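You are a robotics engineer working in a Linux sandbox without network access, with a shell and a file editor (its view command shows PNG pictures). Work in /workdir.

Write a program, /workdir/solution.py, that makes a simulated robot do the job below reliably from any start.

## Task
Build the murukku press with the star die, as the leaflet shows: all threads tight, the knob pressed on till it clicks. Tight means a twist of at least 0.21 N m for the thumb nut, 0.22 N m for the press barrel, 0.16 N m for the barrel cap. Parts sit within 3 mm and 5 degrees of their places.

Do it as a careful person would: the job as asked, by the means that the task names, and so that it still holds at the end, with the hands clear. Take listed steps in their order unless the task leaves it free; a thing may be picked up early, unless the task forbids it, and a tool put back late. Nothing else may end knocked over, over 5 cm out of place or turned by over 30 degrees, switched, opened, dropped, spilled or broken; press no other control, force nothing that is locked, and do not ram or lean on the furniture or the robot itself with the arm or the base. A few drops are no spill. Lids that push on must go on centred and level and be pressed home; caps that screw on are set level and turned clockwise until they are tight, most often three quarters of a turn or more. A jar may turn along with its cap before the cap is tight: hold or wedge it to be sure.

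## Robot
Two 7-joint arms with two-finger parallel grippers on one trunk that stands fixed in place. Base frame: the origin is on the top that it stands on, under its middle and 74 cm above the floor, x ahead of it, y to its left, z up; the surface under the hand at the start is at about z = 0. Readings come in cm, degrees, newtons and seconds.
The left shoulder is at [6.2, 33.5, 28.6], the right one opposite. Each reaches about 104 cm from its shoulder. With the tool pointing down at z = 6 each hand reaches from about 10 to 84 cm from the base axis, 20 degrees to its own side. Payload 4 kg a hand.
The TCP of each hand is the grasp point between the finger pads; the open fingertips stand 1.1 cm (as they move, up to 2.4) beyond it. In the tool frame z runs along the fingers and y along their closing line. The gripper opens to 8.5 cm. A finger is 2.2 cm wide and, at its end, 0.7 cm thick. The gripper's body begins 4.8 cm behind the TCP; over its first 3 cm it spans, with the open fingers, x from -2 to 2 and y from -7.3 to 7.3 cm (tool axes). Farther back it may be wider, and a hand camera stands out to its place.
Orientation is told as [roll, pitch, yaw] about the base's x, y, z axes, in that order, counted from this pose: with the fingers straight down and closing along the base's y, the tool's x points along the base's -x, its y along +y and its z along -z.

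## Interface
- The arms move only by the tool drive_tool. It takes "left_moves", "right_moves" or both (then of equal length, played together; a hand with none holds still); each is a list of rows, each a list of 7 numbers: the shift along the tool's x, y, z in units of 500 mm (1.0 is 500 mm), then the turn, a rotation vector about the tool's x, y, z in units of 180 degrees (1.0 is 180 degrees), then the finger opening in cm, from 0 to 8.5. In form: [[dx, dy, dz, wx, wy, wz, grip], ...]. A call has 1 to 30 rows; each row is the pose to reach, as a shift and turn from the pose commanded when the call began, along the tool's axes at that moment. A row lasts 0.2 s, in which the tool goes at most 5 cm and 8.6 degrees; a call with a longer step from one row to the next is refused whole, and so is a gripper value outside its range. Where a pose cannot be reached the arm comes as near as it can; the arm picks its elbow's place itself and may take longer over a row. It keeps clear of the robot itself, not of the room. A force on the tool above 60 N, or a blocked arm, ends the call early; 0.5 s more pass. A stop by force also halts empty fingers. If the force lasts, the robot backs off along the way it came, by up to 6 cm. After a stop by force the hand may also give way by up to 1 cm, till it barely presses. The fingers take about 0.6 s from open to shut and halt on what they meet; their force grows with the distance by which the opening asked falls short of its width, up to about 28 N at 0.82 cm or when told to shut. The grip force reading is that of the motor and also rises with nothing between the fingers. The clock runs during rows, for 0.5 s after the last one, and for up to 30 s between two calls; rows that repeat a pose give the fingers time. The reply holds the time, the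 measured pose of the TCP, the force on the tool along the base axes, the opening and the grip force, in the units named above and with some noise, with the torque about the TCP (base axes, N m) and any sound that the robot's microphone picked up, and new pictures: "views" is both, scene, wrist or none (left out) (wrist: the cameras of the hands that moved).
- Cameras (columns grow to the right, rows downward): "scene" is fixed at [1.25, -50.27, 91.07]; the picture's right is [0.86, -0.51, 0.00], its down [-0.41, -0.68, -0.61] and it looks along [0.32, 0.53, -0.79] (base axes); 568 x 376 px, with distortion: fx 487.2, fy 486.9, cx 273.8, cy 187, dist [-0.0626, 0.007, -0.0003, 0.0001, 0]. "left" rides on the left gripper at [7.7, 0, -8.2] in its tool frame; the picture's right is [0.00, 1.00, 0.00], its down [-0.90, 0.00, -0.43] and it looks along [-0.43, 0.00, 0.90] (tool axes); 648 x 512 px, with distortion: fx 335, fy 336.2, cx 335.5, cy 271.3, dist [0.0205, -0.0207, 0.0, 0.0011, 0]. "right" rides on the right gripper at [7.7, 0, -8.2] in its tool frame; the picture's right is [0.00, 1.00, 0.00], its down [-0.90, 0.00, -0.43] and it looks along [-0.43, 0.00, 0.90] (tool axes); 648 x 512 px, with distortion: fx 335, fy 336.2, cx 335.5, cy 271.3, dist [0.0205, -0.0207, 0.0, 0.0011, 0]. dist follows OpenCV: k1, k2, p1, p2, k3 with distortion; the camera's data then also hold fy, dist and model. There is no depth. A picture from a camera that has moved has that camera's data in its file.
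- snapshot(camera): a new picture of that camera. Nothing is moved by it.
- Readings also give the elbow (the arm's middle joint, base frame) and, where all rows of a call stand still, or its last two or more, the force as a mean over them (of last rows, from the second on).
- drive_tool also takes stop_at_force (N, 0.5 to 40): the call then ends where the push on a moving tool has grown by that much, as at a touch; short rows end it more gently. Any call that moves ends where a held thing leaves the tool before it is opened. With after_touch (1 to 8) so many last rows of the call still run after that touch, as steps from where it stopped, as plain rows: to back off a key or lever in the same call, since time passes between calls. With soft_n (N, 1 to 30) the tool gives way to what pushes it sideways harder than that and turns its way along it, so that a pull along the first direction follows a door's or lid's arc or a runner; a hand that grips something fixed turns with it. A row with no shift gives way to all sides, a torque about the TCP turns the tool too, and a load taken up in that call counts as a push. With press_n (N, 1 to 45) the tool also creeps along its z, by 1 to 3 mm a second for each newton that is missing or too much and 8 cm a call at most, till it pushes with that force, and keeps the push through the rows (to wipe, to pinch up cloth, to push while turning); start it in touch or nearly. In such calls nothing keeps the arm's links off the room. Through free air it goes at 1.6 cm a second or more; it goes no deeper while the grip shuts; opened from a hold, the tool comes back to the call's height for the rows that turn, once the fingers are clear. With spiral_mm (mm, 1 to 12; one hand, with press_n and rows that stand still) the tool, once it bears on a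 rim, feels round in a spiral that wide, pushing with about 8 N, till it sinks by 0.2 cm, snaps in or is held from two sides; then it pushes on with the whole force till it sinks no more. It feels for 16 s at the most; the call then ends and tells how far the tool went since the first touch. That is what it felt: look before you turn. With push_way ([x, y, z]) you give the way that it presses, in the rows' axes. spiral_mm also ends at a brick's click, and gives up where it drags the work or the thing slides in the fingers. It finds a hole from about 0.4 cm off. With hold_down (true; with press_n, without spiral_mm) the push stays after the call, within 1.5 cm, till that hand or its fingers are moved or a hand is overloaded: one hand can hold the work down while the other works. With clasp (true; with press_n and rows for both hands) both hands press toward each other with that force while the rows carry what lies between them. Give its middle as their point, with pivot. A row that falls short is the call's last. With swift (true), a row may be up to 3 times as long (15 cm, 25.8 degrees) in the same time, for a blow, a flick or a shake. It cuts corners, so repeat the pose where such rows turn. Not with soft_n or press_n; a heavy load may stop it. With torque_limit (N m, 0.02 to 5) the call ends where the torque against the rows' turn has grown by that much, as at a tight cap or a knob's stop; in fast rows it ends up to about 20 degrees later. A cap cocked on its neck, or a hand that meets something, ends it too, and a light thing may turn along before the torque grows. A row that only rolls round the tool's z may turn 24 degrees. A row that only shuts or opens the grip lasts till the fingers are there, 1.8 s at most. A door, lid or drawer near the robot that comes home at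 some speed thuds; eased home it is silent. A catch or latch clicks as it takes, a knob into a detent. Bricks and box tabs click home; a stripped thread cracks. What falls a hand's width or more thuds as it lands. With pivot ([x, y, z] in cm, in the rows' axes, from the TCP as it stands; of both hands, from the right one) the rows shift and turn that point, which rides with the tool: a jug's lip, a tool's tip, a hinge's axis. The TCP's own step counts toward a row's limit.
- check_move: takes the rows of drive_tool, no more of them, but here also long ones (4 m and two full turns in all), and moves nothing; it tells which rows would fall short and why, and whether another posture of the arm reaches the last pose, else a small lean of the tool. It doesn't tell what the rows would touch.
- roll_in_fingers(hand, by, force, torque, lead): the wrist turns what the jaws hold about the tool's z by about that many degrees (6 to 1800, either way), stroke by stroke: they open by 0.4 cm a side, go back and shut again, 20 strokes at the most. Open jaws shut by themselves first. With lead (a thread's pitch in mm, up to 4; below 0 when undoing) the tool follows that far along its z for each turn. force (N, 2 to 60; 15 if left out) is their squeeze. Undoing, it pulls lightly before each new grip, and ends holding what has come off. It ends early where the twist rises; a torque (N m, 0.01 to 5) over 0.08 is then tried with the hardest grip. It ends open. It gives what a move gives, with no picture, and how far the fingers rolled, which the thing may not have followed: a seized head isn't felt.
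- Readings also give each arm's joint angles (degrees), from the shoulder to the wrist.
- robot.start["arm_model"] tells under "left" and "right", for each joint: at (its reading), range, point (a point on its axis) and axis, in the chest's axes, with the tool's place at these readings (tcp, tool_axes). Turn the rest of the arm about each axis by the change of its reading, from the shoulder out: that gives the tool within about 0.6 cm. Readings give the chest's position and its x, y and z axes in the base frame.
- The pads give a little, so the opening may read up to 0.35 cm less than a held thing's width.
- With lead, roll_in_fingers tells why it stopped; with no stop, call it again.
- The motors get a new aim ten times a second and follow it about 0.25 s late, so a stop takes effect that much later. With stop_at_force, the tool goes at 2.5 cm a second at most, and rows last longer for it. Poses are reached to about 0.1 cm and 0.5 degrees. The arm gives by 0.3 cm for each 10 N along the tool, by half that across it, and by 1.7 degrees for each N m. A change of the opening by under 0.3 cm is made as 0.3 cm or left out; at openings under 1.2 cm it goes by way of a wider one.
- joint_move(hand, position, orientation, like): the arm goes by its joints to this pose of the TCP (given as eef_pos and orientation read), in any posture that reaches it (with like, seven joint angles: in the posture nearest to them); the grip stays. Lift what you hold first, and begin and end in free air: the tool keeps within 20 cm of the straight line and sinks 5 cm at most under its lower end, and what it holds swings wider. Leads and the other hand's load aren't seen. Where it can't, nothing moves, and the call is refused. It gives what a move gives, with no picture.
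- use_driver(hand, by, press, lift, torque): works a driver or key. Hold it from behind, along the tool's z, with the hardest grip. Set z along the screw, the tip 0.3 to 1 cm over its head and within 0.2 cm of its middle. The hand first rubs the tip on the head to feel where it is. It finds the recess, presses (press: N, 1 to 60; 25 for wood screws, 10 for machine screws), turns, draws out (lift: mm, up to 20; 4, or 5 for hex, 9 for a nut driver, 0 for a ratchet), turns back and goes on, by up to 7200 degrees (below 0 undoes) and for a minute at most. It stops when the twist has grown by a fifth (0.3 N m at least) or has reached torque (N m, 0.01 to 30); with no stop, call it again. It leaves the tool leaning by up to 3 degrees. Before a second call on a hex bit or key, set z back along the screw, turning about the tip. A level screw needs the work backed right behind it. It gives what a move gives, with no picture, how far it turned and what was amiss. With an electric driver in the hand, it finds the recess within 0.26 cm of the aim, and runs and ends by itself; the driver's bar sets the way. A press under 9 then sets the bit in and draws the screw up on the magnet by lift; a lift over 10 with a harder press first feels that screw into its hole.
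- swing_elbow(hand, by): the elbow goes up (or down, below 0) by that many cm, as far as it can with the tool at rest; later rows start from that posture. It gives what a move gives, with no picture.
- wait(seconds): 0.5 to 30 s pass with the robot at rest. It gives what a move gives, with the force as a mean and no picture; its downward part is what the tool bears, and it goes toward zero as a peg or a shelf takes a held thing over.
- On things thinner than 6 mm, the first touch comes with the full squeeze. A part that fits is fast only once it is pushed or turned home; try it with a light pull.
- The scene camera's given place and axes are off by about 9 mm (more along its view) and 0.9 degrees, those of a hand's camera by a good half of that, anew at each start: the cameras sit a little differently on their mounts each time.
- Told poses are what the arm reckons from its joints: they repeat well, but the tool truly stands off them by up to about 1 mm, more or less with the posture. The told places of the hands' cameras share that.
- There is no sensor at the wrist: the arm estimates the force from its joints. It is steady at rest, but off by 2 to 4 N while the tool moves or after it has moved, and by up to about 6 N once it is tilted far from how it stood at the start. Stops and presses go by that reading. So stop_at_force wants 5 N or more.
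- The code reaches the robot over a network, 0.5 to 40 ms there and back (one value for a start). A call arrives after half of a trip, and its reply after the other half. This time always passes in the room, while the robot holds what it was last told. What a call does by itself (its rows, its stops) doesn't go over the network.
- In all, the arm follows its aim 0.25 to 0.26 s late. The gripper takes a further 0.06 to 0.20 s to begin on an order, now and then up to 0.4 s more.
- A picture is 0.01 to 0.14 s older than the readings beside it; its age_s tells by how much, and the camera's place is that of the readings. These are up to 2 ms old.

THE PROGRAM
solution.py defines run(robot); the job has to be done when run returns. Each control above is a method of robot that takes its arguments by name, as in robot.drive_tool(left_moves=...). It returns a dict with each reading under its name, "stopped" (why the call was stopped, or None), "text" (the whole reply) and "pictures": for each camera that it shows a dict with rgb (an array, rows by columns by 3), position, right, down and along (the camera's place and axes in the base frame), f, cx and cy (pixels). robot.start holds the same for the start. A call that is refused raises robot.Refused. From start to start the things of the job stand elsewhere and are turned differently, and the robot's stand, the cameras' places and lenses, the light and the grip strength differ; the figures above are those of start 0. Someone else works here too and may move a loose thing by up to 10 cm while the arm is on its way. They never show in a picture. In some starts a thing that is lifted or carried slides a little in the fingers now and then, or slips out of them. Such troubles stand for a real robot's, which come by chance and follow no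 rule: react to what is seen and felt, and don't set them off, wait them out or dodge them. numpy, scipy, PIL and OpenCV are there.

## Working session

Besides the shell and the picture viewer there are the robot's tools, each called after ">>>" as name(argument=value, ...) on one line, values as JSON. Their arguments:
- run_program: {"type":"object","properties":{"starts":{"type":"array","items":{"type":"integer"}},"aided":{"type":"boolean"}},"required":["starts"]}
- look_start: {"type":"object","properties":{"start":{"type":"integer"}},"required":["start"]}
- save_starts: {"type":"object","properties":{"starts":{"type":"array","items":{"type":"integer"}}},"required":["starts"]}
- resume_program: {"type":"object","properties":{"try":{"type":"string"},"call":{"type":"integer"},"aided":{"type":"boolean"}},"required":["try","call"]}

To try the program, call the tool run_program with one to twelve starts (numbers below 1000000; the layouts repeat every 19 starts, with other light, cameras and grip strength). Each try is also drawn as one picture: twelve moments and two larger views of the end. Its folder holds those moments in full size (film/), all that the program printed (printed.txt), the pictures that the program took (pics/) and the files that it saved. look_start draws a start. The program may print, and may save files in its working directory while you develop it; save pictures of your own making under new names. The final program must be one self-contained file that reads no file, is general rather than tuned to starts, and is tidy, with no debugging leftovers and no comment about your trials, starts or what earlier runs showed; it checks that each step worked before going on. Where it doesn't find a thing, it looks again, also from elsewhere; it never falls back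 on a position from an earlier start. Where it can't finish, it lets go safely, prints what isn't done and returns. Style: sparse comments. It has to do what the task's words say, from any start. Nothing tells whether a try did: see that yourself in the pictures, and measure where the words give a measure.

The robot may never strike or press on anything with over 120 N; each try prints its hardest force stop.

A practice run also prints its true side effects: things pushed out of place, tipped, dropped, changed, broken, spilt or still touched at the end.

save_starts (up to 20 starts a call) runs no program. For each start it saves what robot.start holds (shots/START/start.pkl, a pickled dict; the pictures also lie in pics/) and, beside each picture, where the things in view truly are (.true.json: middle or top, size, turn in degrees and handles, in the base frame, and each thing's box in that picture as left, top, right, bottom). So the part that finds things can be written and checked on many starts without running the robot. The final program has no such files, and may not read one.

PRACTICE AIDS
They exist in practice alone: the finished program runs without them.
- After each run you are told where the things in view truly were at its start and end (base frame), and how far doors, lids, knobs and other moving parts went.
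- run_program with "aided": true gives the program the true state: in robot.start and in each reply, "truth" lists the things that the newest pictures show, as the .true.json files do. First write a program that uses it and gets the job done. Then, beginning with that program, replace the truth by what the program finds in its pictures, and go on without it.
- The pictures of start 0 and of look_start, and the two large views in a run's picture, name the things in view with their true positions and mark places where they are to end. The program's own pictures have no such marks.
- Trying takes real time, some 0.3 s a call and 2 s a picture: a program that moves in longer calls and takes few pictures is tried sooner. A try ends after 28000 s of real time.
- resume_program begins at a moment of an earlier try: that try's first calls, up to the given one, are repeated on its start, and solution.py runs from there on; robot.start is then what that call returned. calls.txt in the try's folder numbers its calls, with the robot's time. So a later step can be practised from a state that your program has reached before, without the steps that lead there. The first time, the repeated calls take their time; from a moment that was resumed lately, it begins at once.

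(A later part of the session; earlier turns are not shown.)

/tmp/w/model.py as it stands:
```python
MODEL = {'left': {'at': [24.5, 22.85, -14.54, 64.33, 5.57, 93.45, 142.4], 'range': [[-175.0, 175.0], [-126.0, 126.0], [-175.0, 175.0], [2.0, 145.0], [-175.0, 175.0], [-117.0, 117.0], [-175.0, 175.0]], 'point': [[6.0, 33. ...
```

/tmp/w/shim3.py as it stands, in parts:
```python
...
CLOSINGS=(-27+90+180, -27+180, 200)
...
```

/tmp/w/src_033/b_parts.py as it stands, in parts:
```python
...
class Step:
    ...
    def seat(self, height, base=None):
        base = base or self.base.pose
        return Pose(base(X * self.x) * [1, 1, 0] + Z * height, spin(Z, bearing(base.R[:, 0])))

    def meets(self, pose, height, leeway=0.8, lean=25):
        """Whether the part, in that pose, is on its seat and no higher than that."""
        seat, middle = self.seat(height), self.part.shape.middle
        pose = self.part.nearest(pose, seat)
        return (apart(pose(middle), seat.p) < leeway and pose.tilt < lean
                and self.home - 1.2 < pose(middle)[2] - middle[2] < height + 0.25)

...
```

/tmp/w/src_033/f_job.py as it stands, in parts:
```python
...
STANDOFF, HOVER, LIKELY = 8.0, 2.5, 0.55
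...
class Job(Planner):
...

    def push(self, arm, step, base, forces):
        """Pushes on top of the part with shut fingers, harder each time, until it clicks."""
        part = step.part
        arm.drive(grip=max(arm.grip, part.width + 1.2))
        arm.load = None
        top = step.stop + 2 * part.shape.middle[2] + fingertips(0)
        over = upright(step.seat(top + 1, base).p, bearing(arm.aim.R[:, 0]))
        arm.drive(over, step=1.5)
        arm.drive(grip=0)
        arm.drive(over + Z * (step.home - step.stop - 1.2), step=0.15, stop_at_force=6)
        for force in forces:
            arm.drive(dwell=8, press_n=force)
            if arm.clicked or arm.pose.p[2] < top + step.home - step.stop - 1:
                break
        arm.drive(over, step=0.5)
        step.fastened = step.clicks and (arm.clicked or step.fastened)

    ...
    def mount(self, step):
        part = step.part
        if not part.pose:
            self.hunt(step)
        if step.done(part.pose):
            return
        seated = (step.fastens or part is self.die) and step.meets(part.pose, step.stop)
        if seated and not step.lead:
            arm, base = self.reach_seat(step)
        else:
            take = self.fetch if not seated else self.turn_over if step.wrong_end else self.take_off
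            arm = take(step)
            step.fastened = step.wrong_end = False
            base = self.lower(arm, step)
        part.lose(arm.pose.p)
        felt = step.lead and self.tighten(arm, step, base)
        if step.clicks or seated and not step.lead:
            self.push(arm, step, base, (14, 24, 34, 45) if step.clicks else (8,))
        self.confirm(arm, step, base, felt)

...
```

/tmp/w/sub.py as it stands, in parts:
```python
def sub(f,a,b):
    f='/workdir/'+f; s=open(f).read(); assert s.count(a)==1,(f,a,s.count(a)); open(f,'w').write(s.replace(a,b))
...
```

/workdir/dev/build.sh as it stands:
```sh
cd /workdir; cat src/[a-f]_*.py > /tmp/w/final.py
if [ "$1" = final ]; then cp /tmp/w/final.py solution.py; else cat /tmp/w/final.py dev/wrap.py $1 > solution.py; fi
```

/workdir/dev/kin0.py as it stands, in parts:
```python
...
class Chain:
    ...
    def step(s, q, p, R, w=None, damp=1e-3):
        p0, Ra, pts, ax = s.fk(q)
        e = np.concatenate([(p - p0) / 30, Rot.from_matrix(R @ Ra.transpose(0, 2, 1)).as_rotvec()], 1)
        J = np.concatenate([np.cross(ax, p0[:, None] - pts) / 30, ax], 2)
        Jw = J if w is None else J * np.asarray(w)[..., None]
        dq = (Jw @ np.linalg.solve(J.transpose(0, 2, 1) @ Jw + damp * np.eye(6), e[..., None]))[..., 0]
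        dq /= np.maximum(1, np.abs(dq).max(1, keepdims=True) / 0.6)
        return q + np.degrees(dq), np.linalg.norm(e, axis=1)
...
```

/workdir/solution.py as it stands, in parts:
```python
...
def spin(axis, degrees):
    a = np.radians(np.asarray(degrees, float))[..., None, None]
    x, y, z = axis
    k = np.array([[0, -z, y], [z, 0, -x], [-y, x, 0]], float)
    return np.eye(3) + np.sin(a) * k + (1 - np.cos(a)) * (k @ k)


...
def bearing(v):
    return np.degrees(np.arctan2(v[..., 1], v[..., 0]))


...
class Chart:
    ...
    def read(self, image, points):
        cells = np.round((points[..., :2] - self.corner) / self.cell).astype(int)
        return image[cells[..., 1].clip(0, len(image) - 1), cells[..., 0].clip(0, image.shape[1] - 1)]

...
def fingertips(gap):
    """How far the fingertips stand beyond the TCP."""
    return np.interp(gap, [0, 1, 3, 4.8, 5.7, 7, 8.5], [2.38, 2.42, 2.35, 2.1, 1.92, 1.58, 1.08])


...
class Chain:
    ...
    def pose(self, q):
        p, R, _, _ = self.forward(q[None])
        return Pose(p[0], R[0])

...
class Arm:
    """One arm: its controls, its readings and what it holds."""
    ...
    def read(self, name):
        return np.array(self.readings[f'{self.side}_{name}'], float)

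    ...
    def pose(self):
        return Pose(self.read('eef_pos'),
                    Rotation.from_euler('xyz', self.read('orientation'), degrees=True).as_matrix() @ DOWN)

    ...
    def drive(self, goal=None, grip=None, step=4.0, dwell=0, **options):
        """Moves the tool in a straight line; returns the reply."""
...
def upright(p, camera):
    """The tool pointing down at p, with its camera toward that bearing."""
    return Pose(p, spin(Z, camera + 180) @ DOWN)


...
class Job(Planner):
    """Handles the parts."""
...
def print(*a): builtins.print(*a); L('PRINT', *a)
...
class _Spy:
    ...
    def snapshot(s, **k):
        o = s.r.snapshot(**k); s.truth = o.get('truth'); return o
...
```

```bash
cd /workdir; cat src/b_parts.py src/d_arm.py
```

```text
def tube(inner, outer, low, high, x=0.0, y=0.0):
    return Lathe([(inner, low), (outer, low), (outer, high), (inner, high)], x, y)


class Shape:
    """Bodies that belong together, with a cloud of points on their faces."""

    def __init__(self, *bodies, pitch=0.6):
        self.bodies = bodies
        self.cloud, self.normals = self.skin(pitch)
        self.middle = (self.cloud.min(0) + self.cloud.max(0)) / 2
        self.reach = np.linalg.norm(self.cloud - self.middle, axis=1).max() + pitch
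        self.round = len(bodies) == 1 and isinstance(bodies[0], Lathe)

    def skin(self, pitch):
        return map(np.vstack, zip(*(face for body in self.bodies for face in body.skin(pitch))))

    def edges(self, eye):
        return map(np.vstack, zip(*(edge for body in self.bodies for edge in body.edges(eye))))

    def holds(self, points):
        return np.any([body.holds(points) for body in self.bodies], 0)


class Thing:
    two_way = False

    def __init__(self, shape, pose=None, colour='warm', name=''):
        self.shape, self.pose, self.colour, self.name = shape, pose, colour, name

    def at(self, pose):
        return Thing(self.shape, pose, self.colour, self.name)

    @property
    def middle(self):
        return self.pose(self.shape.middle)

    def distance(self, points, radii=0.0):
        """From balls to the thing; only a lower bound where that is over 4 cm."""
        gaps = np.linalg.norm(points - self.middle, axis=-1) - self.shape.reach
        near = gaps - radii < 4
        if near.any():
            local = self.pose.local(points[near])
            gaps[near] = np.min([body.distance(local) for body in self.shape.bodies], 0)
        return gaps - radii

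    def resting(self, R, level=0.0):
        """The pose in which it rests over the origin when it is turned that way."""
        points = next(self.shape.skin(0.15)) @ R.T
        return Pose([*-(R @ self.shape.middle)[:2], level - points[:, 2].min()], R)


class Part(Thing):
    """A piece of the press. It is pinched on its axis, the fingertips going depth past that point.

    It can rest at each of the tilts, on the table or at the levels given; the first is how it is laid out.
    """

    def __init__(self, name, shape, colour, width, pinch, depth, tilts, levels=(), two_way=False):
        super().__init__(shape, None, colour, name)
        self.width, self.pinch, self.depth, self.two_way = width, pinch, depth, two_way
        self.rests = [self.resting(spin(Y, tilt), level)
                      for tilt, level in itertools.zip_longest(tilts, levels, fillvalue=0)]
        self.azimuths = [a for a in range(0, 360, 15) if shape.round or abs(wrap(a, 180)) <= 30]
        self.near = None

    def lose(self, near):
        self.pose, self.near = None, near

    def flipped(self, pose):
        return pose @ Pose(2 * self.shape.middle, spin(X, 180))

    def nearest(self, pose, reference):
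        """Of the poses that look the same as this one, the one that is turned most like the reference."""
        if self.two_way and pose.axis @ reference.axis < 0:
            pose = self.flipped(pose)
        R = pose.R.T @ reference.R
        degrees = bearing(np.array([R[0, 0] + R[1, 1], R[1, 0] - R[0, 1]]))
        return pose @ Pose(R=spin(Z, degrees if self.shape.round else 180 * np.round(degrees / 180)))

    def grasp(self, azimuth=0.0, lean=0.0, share=1.0):
        """A pose of the tool in the part's frame; from the side, a long part is taken near its middle."""
        R = spin(Z, azimuth) @ spin(Y, lean) @ DOWN
        pinch = min(self.pinch, 4.3) if abs(lean) > 45 else self.pinch
        return Pose(Z * pinch + R[:, 2] * (self.depth * share - fingertips(self.width)), R)

    def by_corners(self, pose, grasp):
        """A leaning grasp, shifted so that only the pads' low corners pinch the part and clear what it lies on."""
        tool, goal = pose @ grasp, pose(Z * self.pinch)
        corners = tool([(side, 0, fingertips(self.width)) for side in (-1.1, 1.1)])
        goal[2] = max(goal[2] - 0.6, pose(self.shape.cloud)[:, 2].min() + 0.15)
        return pose.inverse() @ (tool + (goal - corners[corners[:, 2].argmin()]))


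class Step:
    """Where a part goes. Heights are those of its underside: where it first meets its base, where it
    comes to a stop when lowered, and where it ends."""

    def __init__(self, part, base, entry, stop, home, x=0.0, lead=0.0, torque=0.0, clicks=False):
        self.part, self.base, self.entry, self.stop, self.home = part, base, entry, stop, home
        self.x, self.lead, self.torque, self.clicks = x, lead, torque, clicks
        self.thread = lead and (stop - home) * 3600 / lead
        self.fastens, self.fastened, self.wrong_end = bool(lead or clicks), False, False

    def seat(self, height, base=None):
        base = base or self.base.pose
        return Pose(base(X * self.x) * [1, 1, 0] + Z * height, spin(Z, bearing(base.R[:, 0])))

    def meets(self, pose, height, leeway=0.8, lean=25):
        """Whether the part, in that pose, is on its seat and no higher than that."""
        seat, middle = self.seat(height), self.part.shape.middle
        pose = self.part.nearest(pose, seat)
        return (apart(pose(middle), seat.p) < leeway and pose.tilt < lean
                and self.home - 1.2 < pose(middle)[2] - middle[2] < height + 0.25)

    def done(self, pose):
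        return self.meets(pose, self.home, 0.35, 5) and self.fastened == self.fastens and not self.wrong_end


# ---------------------------------------------------------------- the press and the room

STUDS, FOOT_TOP, POST_TOP, STUD_TOP = 7.0, 1.6, 6.2, 8.8

STAND = Shape(Block(20, 10, 0, 1.4),
              *(tube(0, 0.4, 1, 1.75, x, y) for x in (-8.8, 8.8) for y in (-3.8, 3.8)),
              *(Lathe([(0, 1), (1, 1), (1, 6.12), (0.39, 6.12), (0.39, 8.72), (0.31, STUD_TOP), (0, STUD_TOP)], x)
                for x in (-STUDS, STUDS)), pitch=1.0)
YOKE = Shape(Lathe([(1.78, 0), (2.9, 0), (2.9, 2.1), (2.56, 2.1), (2.44, 1.98), (2.44, 0.88), (1.78, 0.88)]),
             *(Block(3.6, 1.84, 0, 1, x) for x in (-4.4, 4.4)),
             *(tube(0.44, 1.4, 0, 1.1, x) for x in (-STUDS, STUDS)))
NUT = Shape(Lathe([(0.415, 0), (0.9, 0), (0.9, 0.5), (1.5, 0.5), (1.5, 1.6), (0.415, 1.6)]), pitch=0.4)
DIE = Shape(Lathe([(0, 0), (2.25, 0), (2.36, 0.12), (2.36, 0.4), (2.25, 0.52), (0, 0.52)]))
BARREL = Shape(Lathe([(2.04, 0.12), (2.16, 0), (2.4, 0), (2.4, 2.75), (2.46, 2.75), (2.46, 4.75), (2.4, 4.75),
                      (2.4, 7.5), (2.16, 7.5), (2.04, 7.38)]))
PLUNGER = Shape(Lathe([(0, 0), (1.99, 0), (1.99, 1.55), (0.6, 1.55), (0.6, 10.8), (0.39, 10.8),
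                       (0.39, 12.08), (0.27, 12.2), (0, 12.2)]))
CAP = Shape(Lathe([(2.42, 0), (2.86, 0), (2.86, 1.55), (1.1, 1.55), (1.1, 2.15), (0.65, 2.15), (0.65, 1.1),
                   (2.42, 1.1)]))
KNOB = Shape(Lathe([(0.4, 0), (1.3, 0), (1.3, 2.04), (2.08, 2.04), (2.1, 3.15), (1.45, 3.92), (0, 4), (0, 1.5),
                    (0.4, 1.5)]))
DIE_REST = Shape(Block(15, 6, 0, 1.1), tube(0, 1.5, 1, 2.55, -4), tube(0, 2.38, 2.6, 3.1, 4))
LEAFLET, LEAFLET_SLOPE, LEAFLET_DEPTH = Shape(Block(30.3, 42, -0.15, 0, 15.15), pitch=2.0), 61.0, 19.3
WALL = Shape(Block(40, 400, 0, 200, 20), pitch=20.0)
COLUMN = Shape(tube(0, 5.3, 0, 33), pitch=2.0)
MAST = [Thing(Shape(tube(0, 5.3, 0, 9)), Pose([1, 0, 0])),
        Thing(Shape(Block(19, 6.4, 7, 12.5, -1)), Pose()),
        Thing(Shape(Block(4, 4, 0, 85), pitch=2.0), Pose([0.5, 0, 10], spin(Y, -13)))]


def leaflet_steps(stand):
    yoke = Part('yoke', YOKE, 'pale', 5.8, 1.3, 0.9, (0, 180))
    nuts = [Part('thumb nut', NUT, 'brass', 3.0, 1.1, 0.7, (0, 90, 180)) for _ in range(2)]
    die = Part('star die', DIE, 'brass', 4.72, 0.26, 0.28, (0, 90, 0, 90), (2.6, 1.1), two_way=True)
    barrel = Part('barrel', BARREL, 'brass', 4.84, 3.75, 0.7, (90, 0), two_way=True)
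    plunger = Part('plunger', PLUNGER, 'pale', 1.2, 9.2, 0.9, (0, 98.6))
    cap = Part('cap', CAP, 'brass', 5.72, 0.8, 0.55, (0, 90, 180))
    knob = Part('knob', KNOB, 'wood', 4.16, 2.6, 0.8, (0, 70, 180))
    return [Step(yoke, stand, STUD_TOP, POST_TOP, POST_TOP),
            *(Step(nut, stand, STUD_TOP, 8.05, 7.3, x, 1.25, 0.32) for nut, x in zip(nuts, (-STUDS, STUDS))),
            Step(die, yoke, 8.3, 8.4, 7.1),
            Step(barrel, yoke, 8.3, 8.2, 7.6, lead=2.0, torque=0.33),
            Step(plunger, barrel, 15.1, 7.6, 7.6),
            Step(cap, barrel, 19.8, 14.8, 14.0, lead=2.0, torque=0.25),
            Step(knob, cap, 19.8, 18.7, 18.4, clicks=True)]


# ---------------------------------------------------------------- arms

STEADY_ELBOW = np.array([1, 1, 0, 1, 1, 1, 1])


def fingertips(gap):
    """How far the fingertips stand beyond the TCP."""
    return np.interp(gap, [0, 1, 3, 4.8, 5.7, 7, 8.5], [2.38, 2.42, 2.35, 2.1, 1.92, 1.58, 1.08])


def hand_balls(gap):
    """Balls (x, y, z, radius) in the tool frame that fill the hand."""
    tip, pad = fingertips(gap), gap / 2
    quarter = [(1, 0.1, 0.1, 0.1), (1, 0.65, 0.1, 0.1), (0.4, 0.38, 0.4, 0.38), (0.45, 0.72, 1.3, 0.72),
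               (0.4, 0.8, 2.4, 0.8), (0.3, 0.95, 3.6, 0.95), (0.4, 1.7, 5.2, 1.5)]
    half = [(side * x, pad + y, tip - z, r) for x, y, z, r in quarter for side in (-1, 1)]
    half += [(0, min(pad + 3, 5.2), -5.5, 2), (0, 5, -8, 2.3), (0, 1.8, -7.2, 2.3), (5.5, 2.5, -16, 3.1)]
    body = [(0, 0, -9.5, 3.9), (0, 0, -13, 4), (0, 0, -18, 4.2), (0, 0, -24, 4.4),
            (8.2, 0, -9.4, 2.3), (5, 0, -11, 2.2), (-4.2, 0, -9.5, 2.3)]
    return np.vstack([half, np.array(half) * [1, -1, 1, 1], body])


def gap_between(balls, others):
    """For each set of balls, the least gap to the others."""
    spans = np.linalg.norm(balls[..., None, :3] - others[:, :3], axis=-1)
    return (spans - balls[..., 3:] - others[:, 3]).min((-1, -2))


def carried(balls, p, R):
    """Balls of the tool frame, as they stand at many poses of the tool."""
    centres = balls[:, :3] @ R.transpose(0, 2, 1) + p[:, None]
    return np.concatenate([centres, np.broadcast_to(balls[:, 3:], centres.shape[:2] + (1,))], 2)


class Chain:
    """The kinematics of one arm, for many postures at a time."""
    WRIST = 31.0

    def __init__(self, model, chest):
        self.axes, self.points = unit(model['axis']), np.array(model['point']) + chest
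        self.tool = Pose(np.array(model['tcp']) + chest, np.array(model['tool_axes']).T)
        self.low, self.high = np.array(model['range'], float).T
        p, R, points, axes = self.forward(-np.array([model['at']], float))
        self.tool, self.points, self.axes = Pose(p[0], R[0]), points[0], axes[0]
        self.shoulder = np.append(self.points[0, :2], self.points[1, 2])

    def forward(self, q):
        R, shift, points, axes = np.tile(np.eye(3), (len(q), 1, 1)), 0, [], []
        for point, axis, degrees in zip(self.points, self.axes, q.T):
            points.append(R @ point + shift)
            axes.append(R @ axis)
            R = R @ spin(axis, degrees)
            shift = points[-1] - R @ point
        return R @ self.tool.p + shift, R @ self.tool.R, np.stack(points, 1), np.stack(axes, 1)

    def pose(self, q):
        p, R, _, _ = self.forward(q[None])
        return Pose(p[0], R[0])

    def converge(self, q, goal, steps, free=np.ones(7)):
        for _ in range(steps):
            p, R, points, axes = self.forward(q)
            miss = np.hstack([(goal.p - p) / 30, np.radians(turn_vector(goal.R @ R.transpose(0, 2, 1)))])
            error = np.linalg.norm(miss, axis=1)
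            if error.max() < 1e-3:
                break
            J = np.concatenate([np.cross(axes, p[:, None] - points) / 30, axes], 2) * free[:, None]
            step = (J @ np.linalg.solve(J.transpose(0, 2, 1) @ J + 1e-3 * np.eye(6), miss[..., None]))[..., 0]
            q = q + np.degrees(step / np.maximum(1, np.abs(step).max(1, keepdims=True) / 0.7))
        return q, error < 3e-3

    def slack(self, q):
        """How far the joints are from their limits."""
        return np.minimum(q - self.low, self.high - q).min(-1)

    def solve(self, goal):
        """Postures that reach the goal, those with the elbow straight up first."""
        wrist = goal.p - goal.axis * self.WRIST - self.shoulder
        if not 24.5 < np.linalg.norm(wrist) < 72.5:
            return []
        seeds = [[bearing(wrist) * self.axes[0, 2], 20, swivel, 100, 0, 60, roll]
                 for swivel in (0, -30, 30, -60, 60) for roll in (-90, 90)]
        q, reached = self.converge(np.array(seeds), goal, 14, STEADY_ELBOW)
        q = wrap(q)
        q = q[reached & (self.slack(q) > 4)]
        return [a for k, a in enumerate(q) if not k or np.abs(a - q[k - 1]).max() > 5]

    def shifted(self, q, shift):
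        """A list with the posture in which the tool is shifted by that much, or an empty one."""
        q, reached = self.converge(q[None], self.pose(q) + shift, 12, STEADY_ELBOW)
        return [q[0]] if reached[0] and self.slack(q[0]) > 3 else []

    def follow(self, q, shift, roll=0.0):
        """The postures on a straight way of the tool, or None where it leaves the reach."""
        start, way = self.pose(q), [q[None]]
        count = int(max(np.linalg.norm(shift) / 2.5, abs(roll) / 15)) + 1
        for share in np.arange(1, count + 1) / count:
            q, reached = self.converge(way[-1], start @ Pose(R=spin(Z, roll * share)) + shift * share, 5)
            if not reached[0] or self.slack(q[0]) < 3:
                return None
            way.append(q)
        return np.vstack(way)

    def links(self, q):
        """Balls that fill the upper arm and the forearm."""
        points = self.forward(q)[2]
        balls = [np.c_[points[:, a] + (points[:, b] - points[:, a]) * share, np.full(len(q), radius)]
                 for a, b, radius in ((1, 3, 5.6), (3, 5, 5.0)) for share in np.linspace(0.2, 1, 5)]
        return np.stack(balls, 1)


class Arm:
    """One arm: its controls, its readings and what it holds."""

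    def __init__(self, robot, side, readings):
        self.robot, self.side, self.readings = robot, side, readings
        self.outward = 1 if side == 'left' else -1
        self.chain = Chain(robot.start['arm_model'][side], np.array(robot.start['chest position']))
        self.column = Thing(COLUMN, Pose(self.chain.shoulder * [1, 1, 0]))
        self.aim, self.grip = self.pose, 8.5
        self.eye = np.zeros(6)
        self.load = self.hold = self.pinch = self.stance = self.parking = None
        self.parked = self.clicked = False

    def read(self, name):
        return np.array(self.readings[f'{self.side}_{name}'], float)

    @property
    def pose(self):
        return Pose(self.read('eef_pos'),
                    Rotation.from_euler('xyz', self.read('orientation'), degrees=True).as_matrix() @ DOWN)

    @property
    def joints(self):
        return self.read('joint angles')

    @property
    def gap(self):
        return float(self.read('finger_gap'))

    def balls(self, q, gap=None):
        p, R, _, _ = self.chain.forward(q)
        return np.hstack([carried(hand_balls(self.gap if gap is None else gap), p, R), self.chain.links(q)])

    def call(self, control, **arguments):
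        try:
            reply = getattr(self.robot, control)(**arguments)
        except self.robot.Refused as refusal:
            raise Refusal(refusal) from refusal
        self.readings.update(reply)
        self.clicked |= any(sound in str(reply.get('heard')) for sound in ('click', 'snap'))
        return reply

    def drive(self, goal=None, grip=None, step=4.0, dwell=0, **options):
        """Moves the tool in a straight line; returns the reply."""
        goal = goal or self.aim
        self.grip = float(np.clip(self.grip if grip is None else grip, 0, 8.5))
        move = self.aim.inverse() @ goal
        twist = turn_vector(move.R)
        count = int(min(max(np.linalg.norm(move.p) / step, np.linalg.norm(twist) / 7) + 1, 30 - dwell))
        shares = np.minimum(np.arange(1, count + dwell + 1) / count, 1)
        rows = [[*(move.p * share / 50).tolist(), *(twist * share / 180).tolist(), self.grip] for share in shares]
        reply = self.call('drive_tool', **{f'{self.side}_moves': rows}, **options)
        now = self.pose
        if 'spiral_mm' in options or np.linalg.norm(now.p - goal.p) > 0.5 and 'stop_at_force' not in options:
            self.aim = now
        elif 'press_n' in options:
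            self.aim = goal + goal.axis * (goal.axis @ (now.p - goal.p))
        elif reply['stopped']:
            way = unit(goal.p - self.aim.p)
            self.aim = goal + way * (way @ (now.p - goal.p))
        else:
            self.aim = goal
        return reply

    def swing(self, q, goal=None):
        """Goes by the joints to the posture q, in which the tool stands at the goal."""
        goal = goal or self.chain.pose(q)
        angles = Rotation.from_matrix(goal.R @ DOWN).as_euler('xyz', degrees=True)
        reply = self.call('joint_move', hand=self.side, position=goal.p.tolist(),
                          orientation=angles.tolist(), like=q.tolist())
        self.aim, self.parked = self.pose if reply['stopped'] else goal, False
        if reply['stopped']:
            raise Trouble(reply['stopped'])

    def glide(self, q, goal=None, splits=4):
        """The same in pieces so short that the tool keeps to the straight way of the joints."""
        middle = (self.joints + q) / 2
        first, between, last = self.chain.forward(np.array([self.joints, middle, q]))[0]
        if not splits:
            return self.swing(q, goal)
        if np.linalg.norm(between - (first + last) / 2) < 4:
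            with contextlib.suppress(Refusal):
                return self.swing(q, goal)
        self.glide(middle, None, splits - 1)
        self.glide(q, goal, splits - 1)
```

```bash
cd /workdir
cat > /tmp/w/exp.py <<'EOF'
def run(robot):
    robot.start['arm_model'] = MODEL
    job = Job(robot); arm = job.arms[0]; c = np.array([38.97, -9.97, 0])
    def state(tag):
        o = robot.snapshot(camera='left')
        print(tag, [(t['centre'], t['tilt']) for t in o['truth'] if 'star' in t['name']], 'tcp', arm.pose.p, 'gap', arm.gap, 'F', arm.read('force'))
    state('start')
    for kind, closing in CLOSINGS:
        u = spin(Z, closing + 180) @ X
        if kind == 'pinch':
            tool = upright(c + Z * (8.45 + fingertips(0)), closing + 90)
            arm.drive(tool + Z * 2, 8.5); arm.drive(grip=6.6); arm.drive(tool + Z * -0.45, step=0.3, stop_at_force=8); state(f'down {closing}')
            arm.drive(grip=4.4); state('4.4')
            arm.drive(tool, grip=3.0); state('3')
            arm.drive(grip=0); state('shut')
            if arm.gap > 0.3:
                arm.drive(arm.aim + Z * 4, step=0.5); state('raised')
                break
            arm.drive(tool + Z * 2, 6.6); state('up')
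        else:
            tool = upright(c + u * 2.5 + Z * (8.8 + fingertips(0)), closing + 90)
            arm.drive(tool + Z * 2, 8.5); arm.drive(grip=0)
            arm.drive(tool, step=0.1, stop_at_force=8); state(f'down {closing}')
            for k in range(3):
                arm.drive(arm.aim + u * -0.25, step=0.1); state('drag')
            arm.drive(arm.aim + Z * 2, step=0.3); state('up')
EOF
(cat /tmp/w/model.py; echo "CLOSINGS=[('lever',153)]"; cat /tmp/w/exp.py) > /tmp/w/shim3.py; bash dev/build.sh /tmp/w/shim3.py; tail -5 solution.py
```

```text
            arm.drive(tool + Z * 2, 8.5); arm.drive(grip=0)
            arm.drive(tool, step=0.1, stop_at_force=8); state(f'down {closing}')
            for k in range(3):
                arm.drive(arm.aim + u * -0.25, step=0.1); state('drag')
            arm.drive(arm.aim + Z * 2, step=0.3); state('up')
```

>>> resume_program(try="033_start95", call=179, aided=true)

```text
start 95: the program ran to its end; ended at 752 s after 13 calls; force stops 0; side effects: none; picture: runs/035_start95/film.png
truly, at the start (base frame, cm): press yoke middle [30.5, 21.7, 1.1], turned -46.0 degrees; star die middle [53.9, 9.8, 2.9], turned -90.0 degrees; plunger middle [58.6, -43.1, 6.1], turned 67.0 degrees; thumb nut middle [43.5, 16.9, 0.8], turned 69.0 degrees; thumb nut middle [50.5, -2.3, 0.8], turned 18.0 degrees; press barrel middle [53.4, -14.7, 2.4], turned -88.0 degrees; barrel cap middle [29.7, -15.1, 1.1], turned 81.0 degrees; plunger knob middle [41.5, -38.1, 2.0], turned 154.0 degrees; noodle die middle [53.9, 17.8, 2.9], turned -90.0 degrees; die rest middle [53.9, 13.8, 1.3], turned -90.0 degrees; press leaflet middle [68.4, -10.9, 13.3], turned -91.0 degrees; murukku tray middle [55.0, -60.0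, 1.1], turned -2.0 degrees; dough basin middle [55.0, 40.0, 4.1], turned -90.0 degrees
truly, at the end (base frame, cm): press yoke middle [38.9, -10.0, 7.3], turned -90.0 degrees; star die middle [39.0, -10.0, 7.4], turned -89.0 degrees; plunger middle [58.6, -43.1, 6.1], turned 67.0 degrees; thumb nut middle [39.0, -3.0, 8.1], turned -23.0 degrees; thumb nut middle [39.0, -17.0, 8.1], turned -170.0 degrees; press barrel middle [53.4, -14.7, 2.4], turned -88.0 degrees; barrel cap middle [29.7, -15.1, 1.1], turned 81.0 degrees; plunger knob middle [41.5, -38.1, 2.0], turned 154.0 degrees; press leaflet middle [68.4, -10.9, 13.3], turned -91.0 degrees; die rest middle [53.9, 13.8, 1.3], turned -90.0 degrees; noodle die middle [53.9, 17.8, 2.9], turned -90.0 degrees
start [([39.3, -10.1, 8.0], 25)] tcp [39.55 -9.99 20.98] gap 8.51 F [ 1.7  1.2 -2. ]
down 153 [([39.0, -10.0, 7.4], 0)] tcp [ 41.15 -11.14  11.13] gap 0.0 F [ 1.7  1.7 -1.8]
drag [([39.0, -10.0, 7.4], 0)] tcp [ 40.99 -11.04  11.23] gap 0.0 F [ 2.4  1.7 -2.4]
drag [([39.0, -10.0, 7.4], 0)] tcp [ 40.8  -10.9   11.24] gap 0.0 F [ 2.5  1.4 -2. ]
drag [([39.0, -10.0, 7.4], 0)] tcp [ 40.54 -10.75  11.18] gap 0.0 F [ 2.4 -0.1 -1.6]
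up [([39.0, -10.0, 7.4], 0)] tcp [ 40.59 -10.81  13.22] gap 0.0 F [ 1.   1.8 -3.6]
```

```bash
cd /workdir
cat dev/sub.py; cat dev/mkresume.py; cat dev/wrap.py; grep -n "seek\|die" runs/033_start95/log.txt | cut -c1-220 | head -60; ls shots
```

```text
def sub(f,a,b):
    f='/workdir/'+f; s=open(f).read(); assert s.count(a)==1,(f,a,s.count(a)); open(f,'w').write(s.replace(a,b))
def between(f,a,b,new):
    f='/workdir/'+f; s=open(f).read(); assert s.count(a)==1,(a,s.count(a)); i=s.index(a); k=s.index(b,i); open(f,'w').write(s[:i]+new+s[k:])
"""python3 dev/mkresume.py START DONE > /tmp/w/shim.py : survey again, first DONE steps count as built"""
import pickle,sys,numpy as np,json
st=pickle.load(open(f'/workdir/shots/{sys.argv[1]}/start.pkl','rb'))
print('MODEL =',json.loads(json.dumps(st['arm_model'],default=lambda a:np.array(a).tolist())))
print(f'''
_survey = Job.survey
def survey(self):
    for arm in self.arms:
        arm.grip = arm.gap
        if arm.gap < 8.2: self.withdraw(arm, arm.gap + 1, 12)
    self.find_parts = lambda views: None
    _survey(self)
    del self.find_parts
    for step in self.steps[:{sys.argv[2]}]:
        step.part.pose = step.seat(step.home); step.fastened = step.fastens; self.press.append(step.part)
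Job.survey = survey
_ts = Job.take_stock
def take_stock(self, views):
    self.stand.pose = fit(views, self.stand, 1.5, arms=self.arms); self.screen(views)
    all_ = self.parts; self.parts = all_[{sys.argv[2]}+1:]; Job.find_parts(self, views); self.parts = all_
    self.map_table(views)
Job.take_stock = take_stock
_run2 = run
def run(robot):
    robot.start['arm_model'] = MODEL
    _run2(robot)
''')


# dev logging
import pickle, time, sys, builtins
np.set_printoptions(precision=2, suppress=True, linewidth=400, legacy='1.25')
_T0 = time.time(); _log = open('log.txt', 'w'); _n = [0]; _job = [None]
def L(*a): builtins.print(*a, file=_log, flush=True)
def print(*a): builtins.print(*a); L('PRINT', *a)
def _ps(P): return f'{P.p} {turn_vector(P.R).round()}' if P else 'None'
_call = Arm.call
def call(self, control, **k):
    h = self.side
    try: o = _call(self, control, **k)
    except Refusal as e: L('  REFUSED', h, control, e, np.round(k.get('like', 0))); raise
    if control != 'wait':
        opt = {a: b for a, b in k.items() if a not in ('left_moves', 'right_moves', 'hand', 'like', 'orientation', 'position')}
        L(f"  t{o['t']} r{time.time()-_T0:.0f} {h[0]} {control[:5]} {opt or ''}", self.read('eef_pos'), self.read('orientation'), 'F', self.read('force'), 'g', self.gap, self.joints.round().astype(int), o['stopped'] or '',
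          {a: b for a, b in o.items() if not a.startswith(('left', 'right', 'chest', 'stopped')) and a not in ('t', 'text', 'pictures', 'truth') and b} or '')
    return o
Arm.call = call
class _Spy:
    def __init__(s, r): s.r = r; s.truth = None
    def __getattr__(s, k): return getattr(s.r, k)
    def snapshot(s, **k):
        o = s.r.snapshot(**k); s.truth = o.get('truth'); return o
_look = Job.look
def look(self, arm):
    v = _look(self, arm); _n[0] += 1; who = sys._getframe(1).f_code.co_name; step = getattr(self, 'step', None)
    pic = dict(v.picture); pic['rgb'] = cv2.imencode('.png', pic['rgb'])[1]
    pickle.dump(dict(pic=pic, side=arm.side, rd={k: x for k, x in self.readings.items() if k not in ('pictures', 'text', 'truth')}, truth=self.robot.truth, eye=arm.eye, who=who,
                     step=self.parts.index(step.part) if step else -1, hold=arm.load and (arm.hold.p, arm.hold.R), press=[self.parts.index(p) for p in self.press[1:]], eyes=[a.eye for a in self.arms],
                     things=[t.pose and (t.pose.p, t.pose.R) for t in (self.stand, self.leaflet, self.rest, *self.parts)]), open(f'v{_n[0]:03d}.pkl', 'wb'))
    L(f'look {_n[0]} {who}', [(t['centre'], t['tilt']) for t in self.robot.truth or [] if step and step.part.name[-3:] in t['name'][-4:] and 'noodle' not in t['name']])
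    return v
Job.look = look
def _trace(name, after):
    f = getattr(Job, name)
    def g(self, *a):
        r = f(self, *a); L(name, *after(self, r, *a)); return r
    setattr(Job, name, g)
_trace('survey', lambda s, r: (_ps(s.stand.pose), [(p.name, p.pose and p.middle[:2].tolist()) for p in s.parts if not p.pose], _ps(s.rest.pose), _ps(s.leaflet.pose)))
_trace('still_there', lambda s, r, v, p, *a: (r, p.pose and p.middle, p.pose and round(p.pose.tilt), p.pose and round(likeness([v], p, s.others(p)), 2)))
_trace('seek', lambda s, r, v, st, *a: (r, st.part.pose and st.part.middle, st.part.pose and round(st.part.pose.tilt), st.part.pose and round(likeness(v, st.part, s.others(st.part)), 2)))
_trace('lower', lambda s, r, arm, st: ('base moved', r.p - st.base.pose.p, 'bottom', (arm.pose @ arm.hold).p, 'seat', st.seat(st.stop, r).p))
_like = likeness
def likeness(views, thing, others=()):
    r = _like(views, thing, others)
    if sys._getframe(1).f_code.co_name == 'confirm': L('confirm', thing.name, thing.pose.p, round(thing.pose.tilt, 1), round(r, 2))
    return r
_ch = Job.check_hold
def check_hold(self, arm, view):
    a = arm.hold; r = _ch(self, arm, view); b = arm.hold; m = Z * arm.load.pinch
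    L('hold', arm.load.name, b(m) - a(m), turn_vector(b.R @ a.R.T).round(1), round(r, 2)); return r
Job.check_hold = check_hold
_mount = Job.mount
def mount(self, step):
    self.step = step; L('=====', step.part.name); _job[0] = self
    if time.time() - _T0 > LIMIT: raise SystemExit('dev time limit')
    _mount(self, step)
Job.mount = mount
_sa = Job.set_aside
def set_aside(self, step):
    self.step = step; L('===== aside', step.part.name); _sa(self, step)
Job.set_aside = set_aside
_trace('tighten', lambda s, r, *a: (r,))
LIMIT = 10000
_run = run
def run(robot):
    try: _run(_Spy(robot))
    except SystemExit as e: print(e)
_build = Job.build
def build(self):
    try: _build(self)
    except ValueError:
        import traceback; print(traceback.format_exc()); raise
Job.build = build
_bo = Job.bring_out
def bring_out(self, step):
    self.step = step; L('===== bring out', step.part.name); _bo(self, step)
Job.bring_out = bring_out
121:seek True [48.35 -6.04  0.8 ] 0 0.92
158:===== star die
171:PRINT star die: stopped (left hand): the held thing left the tool; the commanded pose is now the measured one
175:===== star die
182:seek True [ 39.38 -10.09   7.8 ] 21 0.74
195:confirm star die [38.95 -9.87  7.05] 0.3 0.19
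196:PRINT star die: it is not home
197:===== star die
204:seek True [ 39.18 -10.01   8.81] 8 0.71
217:confirm star die [38.95 -9.95  7.19] 1.0 0.31
218:PRINT star die: it is not home
219:===== star die
226:seek True [ 39.21 -10.04   8.79] 8 0.71
239:confirm star die [38.97 -9.88  6.98] 0.4 0.3
240:PRINT star die: it is not home
241:===== star die
248:seek True [ 39.26 -10.27  10.12] 11 0.66
257:PRINT star die: the fingers missed it
261:===== star die
268:seek True [39.1  -9.89  9.19] 1 0.67
277:PRINT star die: the fingers missed it
281:===== star die
293:seek True [39.18 -9.94  9.36] 15 0.66
309:seek True [ 39.09 -10.07   9.16] 12 0.71
325:seek True [ 39.33 -10.12   7.55] 19 0.75
326:PRINT star die: no hand can get at it
327:===== star die
334:seek True [ 39.37 -10.14   8.14] 23 0.75
347:confirm star die [38.84 -9.96  6.98] 1.8 0.37
348:PRINT star die: it is not home
349:===== star die
356:seek True [ 39.3  -10.12   7.6 ] 21 0.76
369:confirm star die [ 38.87 -10.04   6.93] 0.9 0.37
370:PRINT star die: it is not home
371:PRINT Stopped: the star die could not be handled. Not fitted: star die, barrel, plunger, cap, knob.
0
1
10
11
12
13
14
15
16
17
18
2
3
4
5
55
57
6
69
7
8
86
9
```

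>>> save_starts(starts=[95])

```text
shots/95: start.pkl, pics/000_scene.true.json, pics/000_right.true.json, pics/000_left.true.json
```

```bash
cd /workdir; cat > /tmp/w/ed.py <<'EOF'
exec(open('/workdir/dev/sub.py').read())
sub('src/b_parts.py', "self.fastens, self.fastened, self.wrong_end = bool(lead or clicks), False, False",
    "self.fastens = bool(lead or clicks)\n        self.fastened = self.wrong_end = self.rocked = False")
sub('src/f_job.py', '''    def push(self, arm, step, base, forces):''', '''    def rock(self, arm, step, base):
        """Dabs round the seat's rim with shut fingers, which tips in a die that hangs there askew."""
        middle = upright(step.seat(step.entry + 0.45 + fingertips(0), base).p, bearing(arm.aim.R[:, 0]))
        for shift in spin(Z, np.arange(0, 360, 60))[:, :, 0] * 2.6:
            arm.drive(middle + shift + Z * HOVER, 0, step=1.5)
            arm.drive(middle + shift, step=0.1, stop_at_force=8)
            arm.drive(middle + shift + Z * HOVER)

    def push(self, arm, step, base, forces):''')
sub('src/f_job.py', '''        seated = (step.fastens or part is self.die) and step.meets(part.pose, step.stop)
''', '''        step.rocked = part is self.die and not step.rocked and step.meets(part.pose, step.entry + 3, 1.2, 60)
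        seated = step.rocked or step.fastens and step.meets(part.pose, step.stop)
''')
sub('src/f_job.py', '''        if step.clicks or seated and not step.lead:
            self.push(''', '''        if step.rocked:
            self.rock(arm, step, base)
        if step.clicks or step.rocked:
            self.push(''')
EOF
python3 /tmp/w/ed.py; python3 dev/mkresume.py 95 3 > /tmp/w/shim.py; cat >> /tmp/w/shim.py <<'EOF'
_m3 = Job.mount
def mount(self, step):
    if step.part.name == 'barrel': raise SystemExit('enough')
    _m3(self, step)
Job.mount = mount
_d = Arm.drive
def drive(self, *a, **k):
    r = _d(self, *a, **k)
    if sys._getframe(1).f_code.co_name == 'rock' and 'stop_at_force' in k:
        print('dab', self.pose.p, self.read('force'), [(t['centre'], t['tilt']) for t in self.robot.snapshot(camera=self.side)['truth'] if 'star' in t['name']])
    return r
Arm.drive = drive
EOF
bash dev/build.sh /tmp/w/shim.py; python3 -c "import ast;ast.parse(open('/workdir/solution.py').read())"
```

```text
(no output)
```

>>> resume_program(try="033_start95", call=179, aided=true)

```text
start 95: the program ran to its end; ended at 971 s after 94 calls; force stops 0; side effects: none; picture: runs/037_start95/film.png
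truly, at the start (base frame, cm): press yoke middle [30.5, 21.7, 1.1], turned -46.0 degrees; star die middle [53.9, 9.8, 2.9], turned -90.0 degrees; plunger middle [58.6, -43.1, 6.1], turned 67.0 degrees; thumb nut middle [43.5, 16.9, 0.8], turned 69.0 degrees; thumb nut middle [50.5, -2.3, 0.8], turned 18.0 degrees; press barrel middle [53.4, -14.7, 2.4], turned -88.0 degrees; barrel cap middle [29.7, -15.1, 1.1], turned 81.0 degrees; plunger knob middle [41.5, -38.1, 2.0], turned 154.0 degrees; noodle die middle [53.9, 17.8, 2.9], turned -90.0 degrees; die rest middle [53.9, 13.8, 1.3], turned -90.0 degrees; press leaflet middle [68.4, -10.9, 13.3], turned -91.0 degrees; murukku tray middle [55.0, -60.0, 1.1], turned -2.0 degrees; dough basin middle [55.0, 40.0, 4.1], turned -90.0 degrees
truly, at the end (base frame, cm): press yoke middle [38.9, -10.0, 7.3], turned -90.0 degrees; star die middle [38.9, -10.0, 7.4], turned -90.0 degrees; plunger middle [58.6, -43.1, 6.1], turned 67.0 degrees; thumb nut middle [39.0, -3.0, 8.1], turned -23.0 degrees; thumb nut middle [39.0, -17.0, 8.1], turned -170.0 degrees; press barrel middle [53.4, -14.7, 2.4], turned -88.0 degrees; barrel cap middle [29.7, -15.1, 1.1], turned 81.0 degrees; plunger knob middle [41.5, -38.1, 2.0], turned 154.0 degrees; press leaflet middle [68.4, -10.9, 13.3], turned -91.0 degrees; die rest middle [53.9, 13.8, 1.3], turned -90.0 degrees
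dab [41.57 -9.84 11.17] [ 2.4  1.1 -0.6] [([38.9, -10.0, 7.4], 0)]
dab [40.27 -7.62 11.12] [ 2.2 -0.5 -1.4] [([38.9, -10.0, 7.4], 0)]
dab [37.66 -7.61 11.1 ] [ 3.6  1.2 -0.5] [([38.9, -10.0, 7.4], 0)]
dab [36.36 -9.84 11.16] [ 0.8  0.2 -1. ] [([38.9, -10.0, 7.4], 0)]
dab [ 37.61 -12.07  11.15] [ 3.1  1.8 -0.5] [([38.9, -10.0, 7.4], 0)]
dab [ 40.21 -12.11  11.05] [ 2.2  0.9 -0.8] [([38.9, -10.0, 7.4], 0)]
enough
```

```bash
cd /workdir; grep -n "seek\|confirm\|PRINT\|=====" runs/037_start95/log.txt | cut -c1-160; grep -n "rocked" src/*.py; ls runs | tail -5
```

```text
37:===== star die
44:seek True [ 39.01 -10.03   8.84] 1 0.64
49:PRINT dab [41.57 -9.84 11.17] [ 2.4  1.1 -0.6] [([38.9, -10.0, 7.4], 0)]
53:PRINT dab [40.27 -7.62 11.12] [ 2.2 -0.5 -1.4] [([38.9, -10.0, 7.4], 0)]
57:PRINT dab [37.66 -7.61 11.1 ] [ 3.6  1.2 -0.5] [([38.9, -10.0, 7.4], 0)]
61:PRINT dab [36.36 -9.84 11.16] [ 0.8  0.2 -1. ] [([38.9, -10.0, 7.4], 0)]
65:PRINT dab [ 37.61 -12.07  11.15] [ 3.1  1.8 -0.5] [([38.9, -10.0, 7.4], 0)]
69:PRINT dab [ 40.21 -12.11  11.05] [ 2.2  0.9 -0.8] [([38.9, -10.0, 7.4], 0)]
80:look 17 confirm [([38.9, -10.0, 7.4], 0)]
81:confirm star die [38.88 -9.89  7.12] 0.7 0.83
82:PRINT enough
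src/b_parts.py:106:        self.fastened = self.wrong_end = self.rocked = False
src/f_job.py:679:        step.rocked = part is self.die and not step.rocked and step.meets(part.pose, step.entry + 3, 1.2, 60)
src/f_job.py:680:        seated = step.rocked or step.fastens and step.meets(part.pose, step.stop)
src/f_job.py:690:        if step.rocked:
src/f_job.py:692:        if step.clicks or step.rocked:
033_start98
033_start99
034_start95
035_start95
037_start95
```

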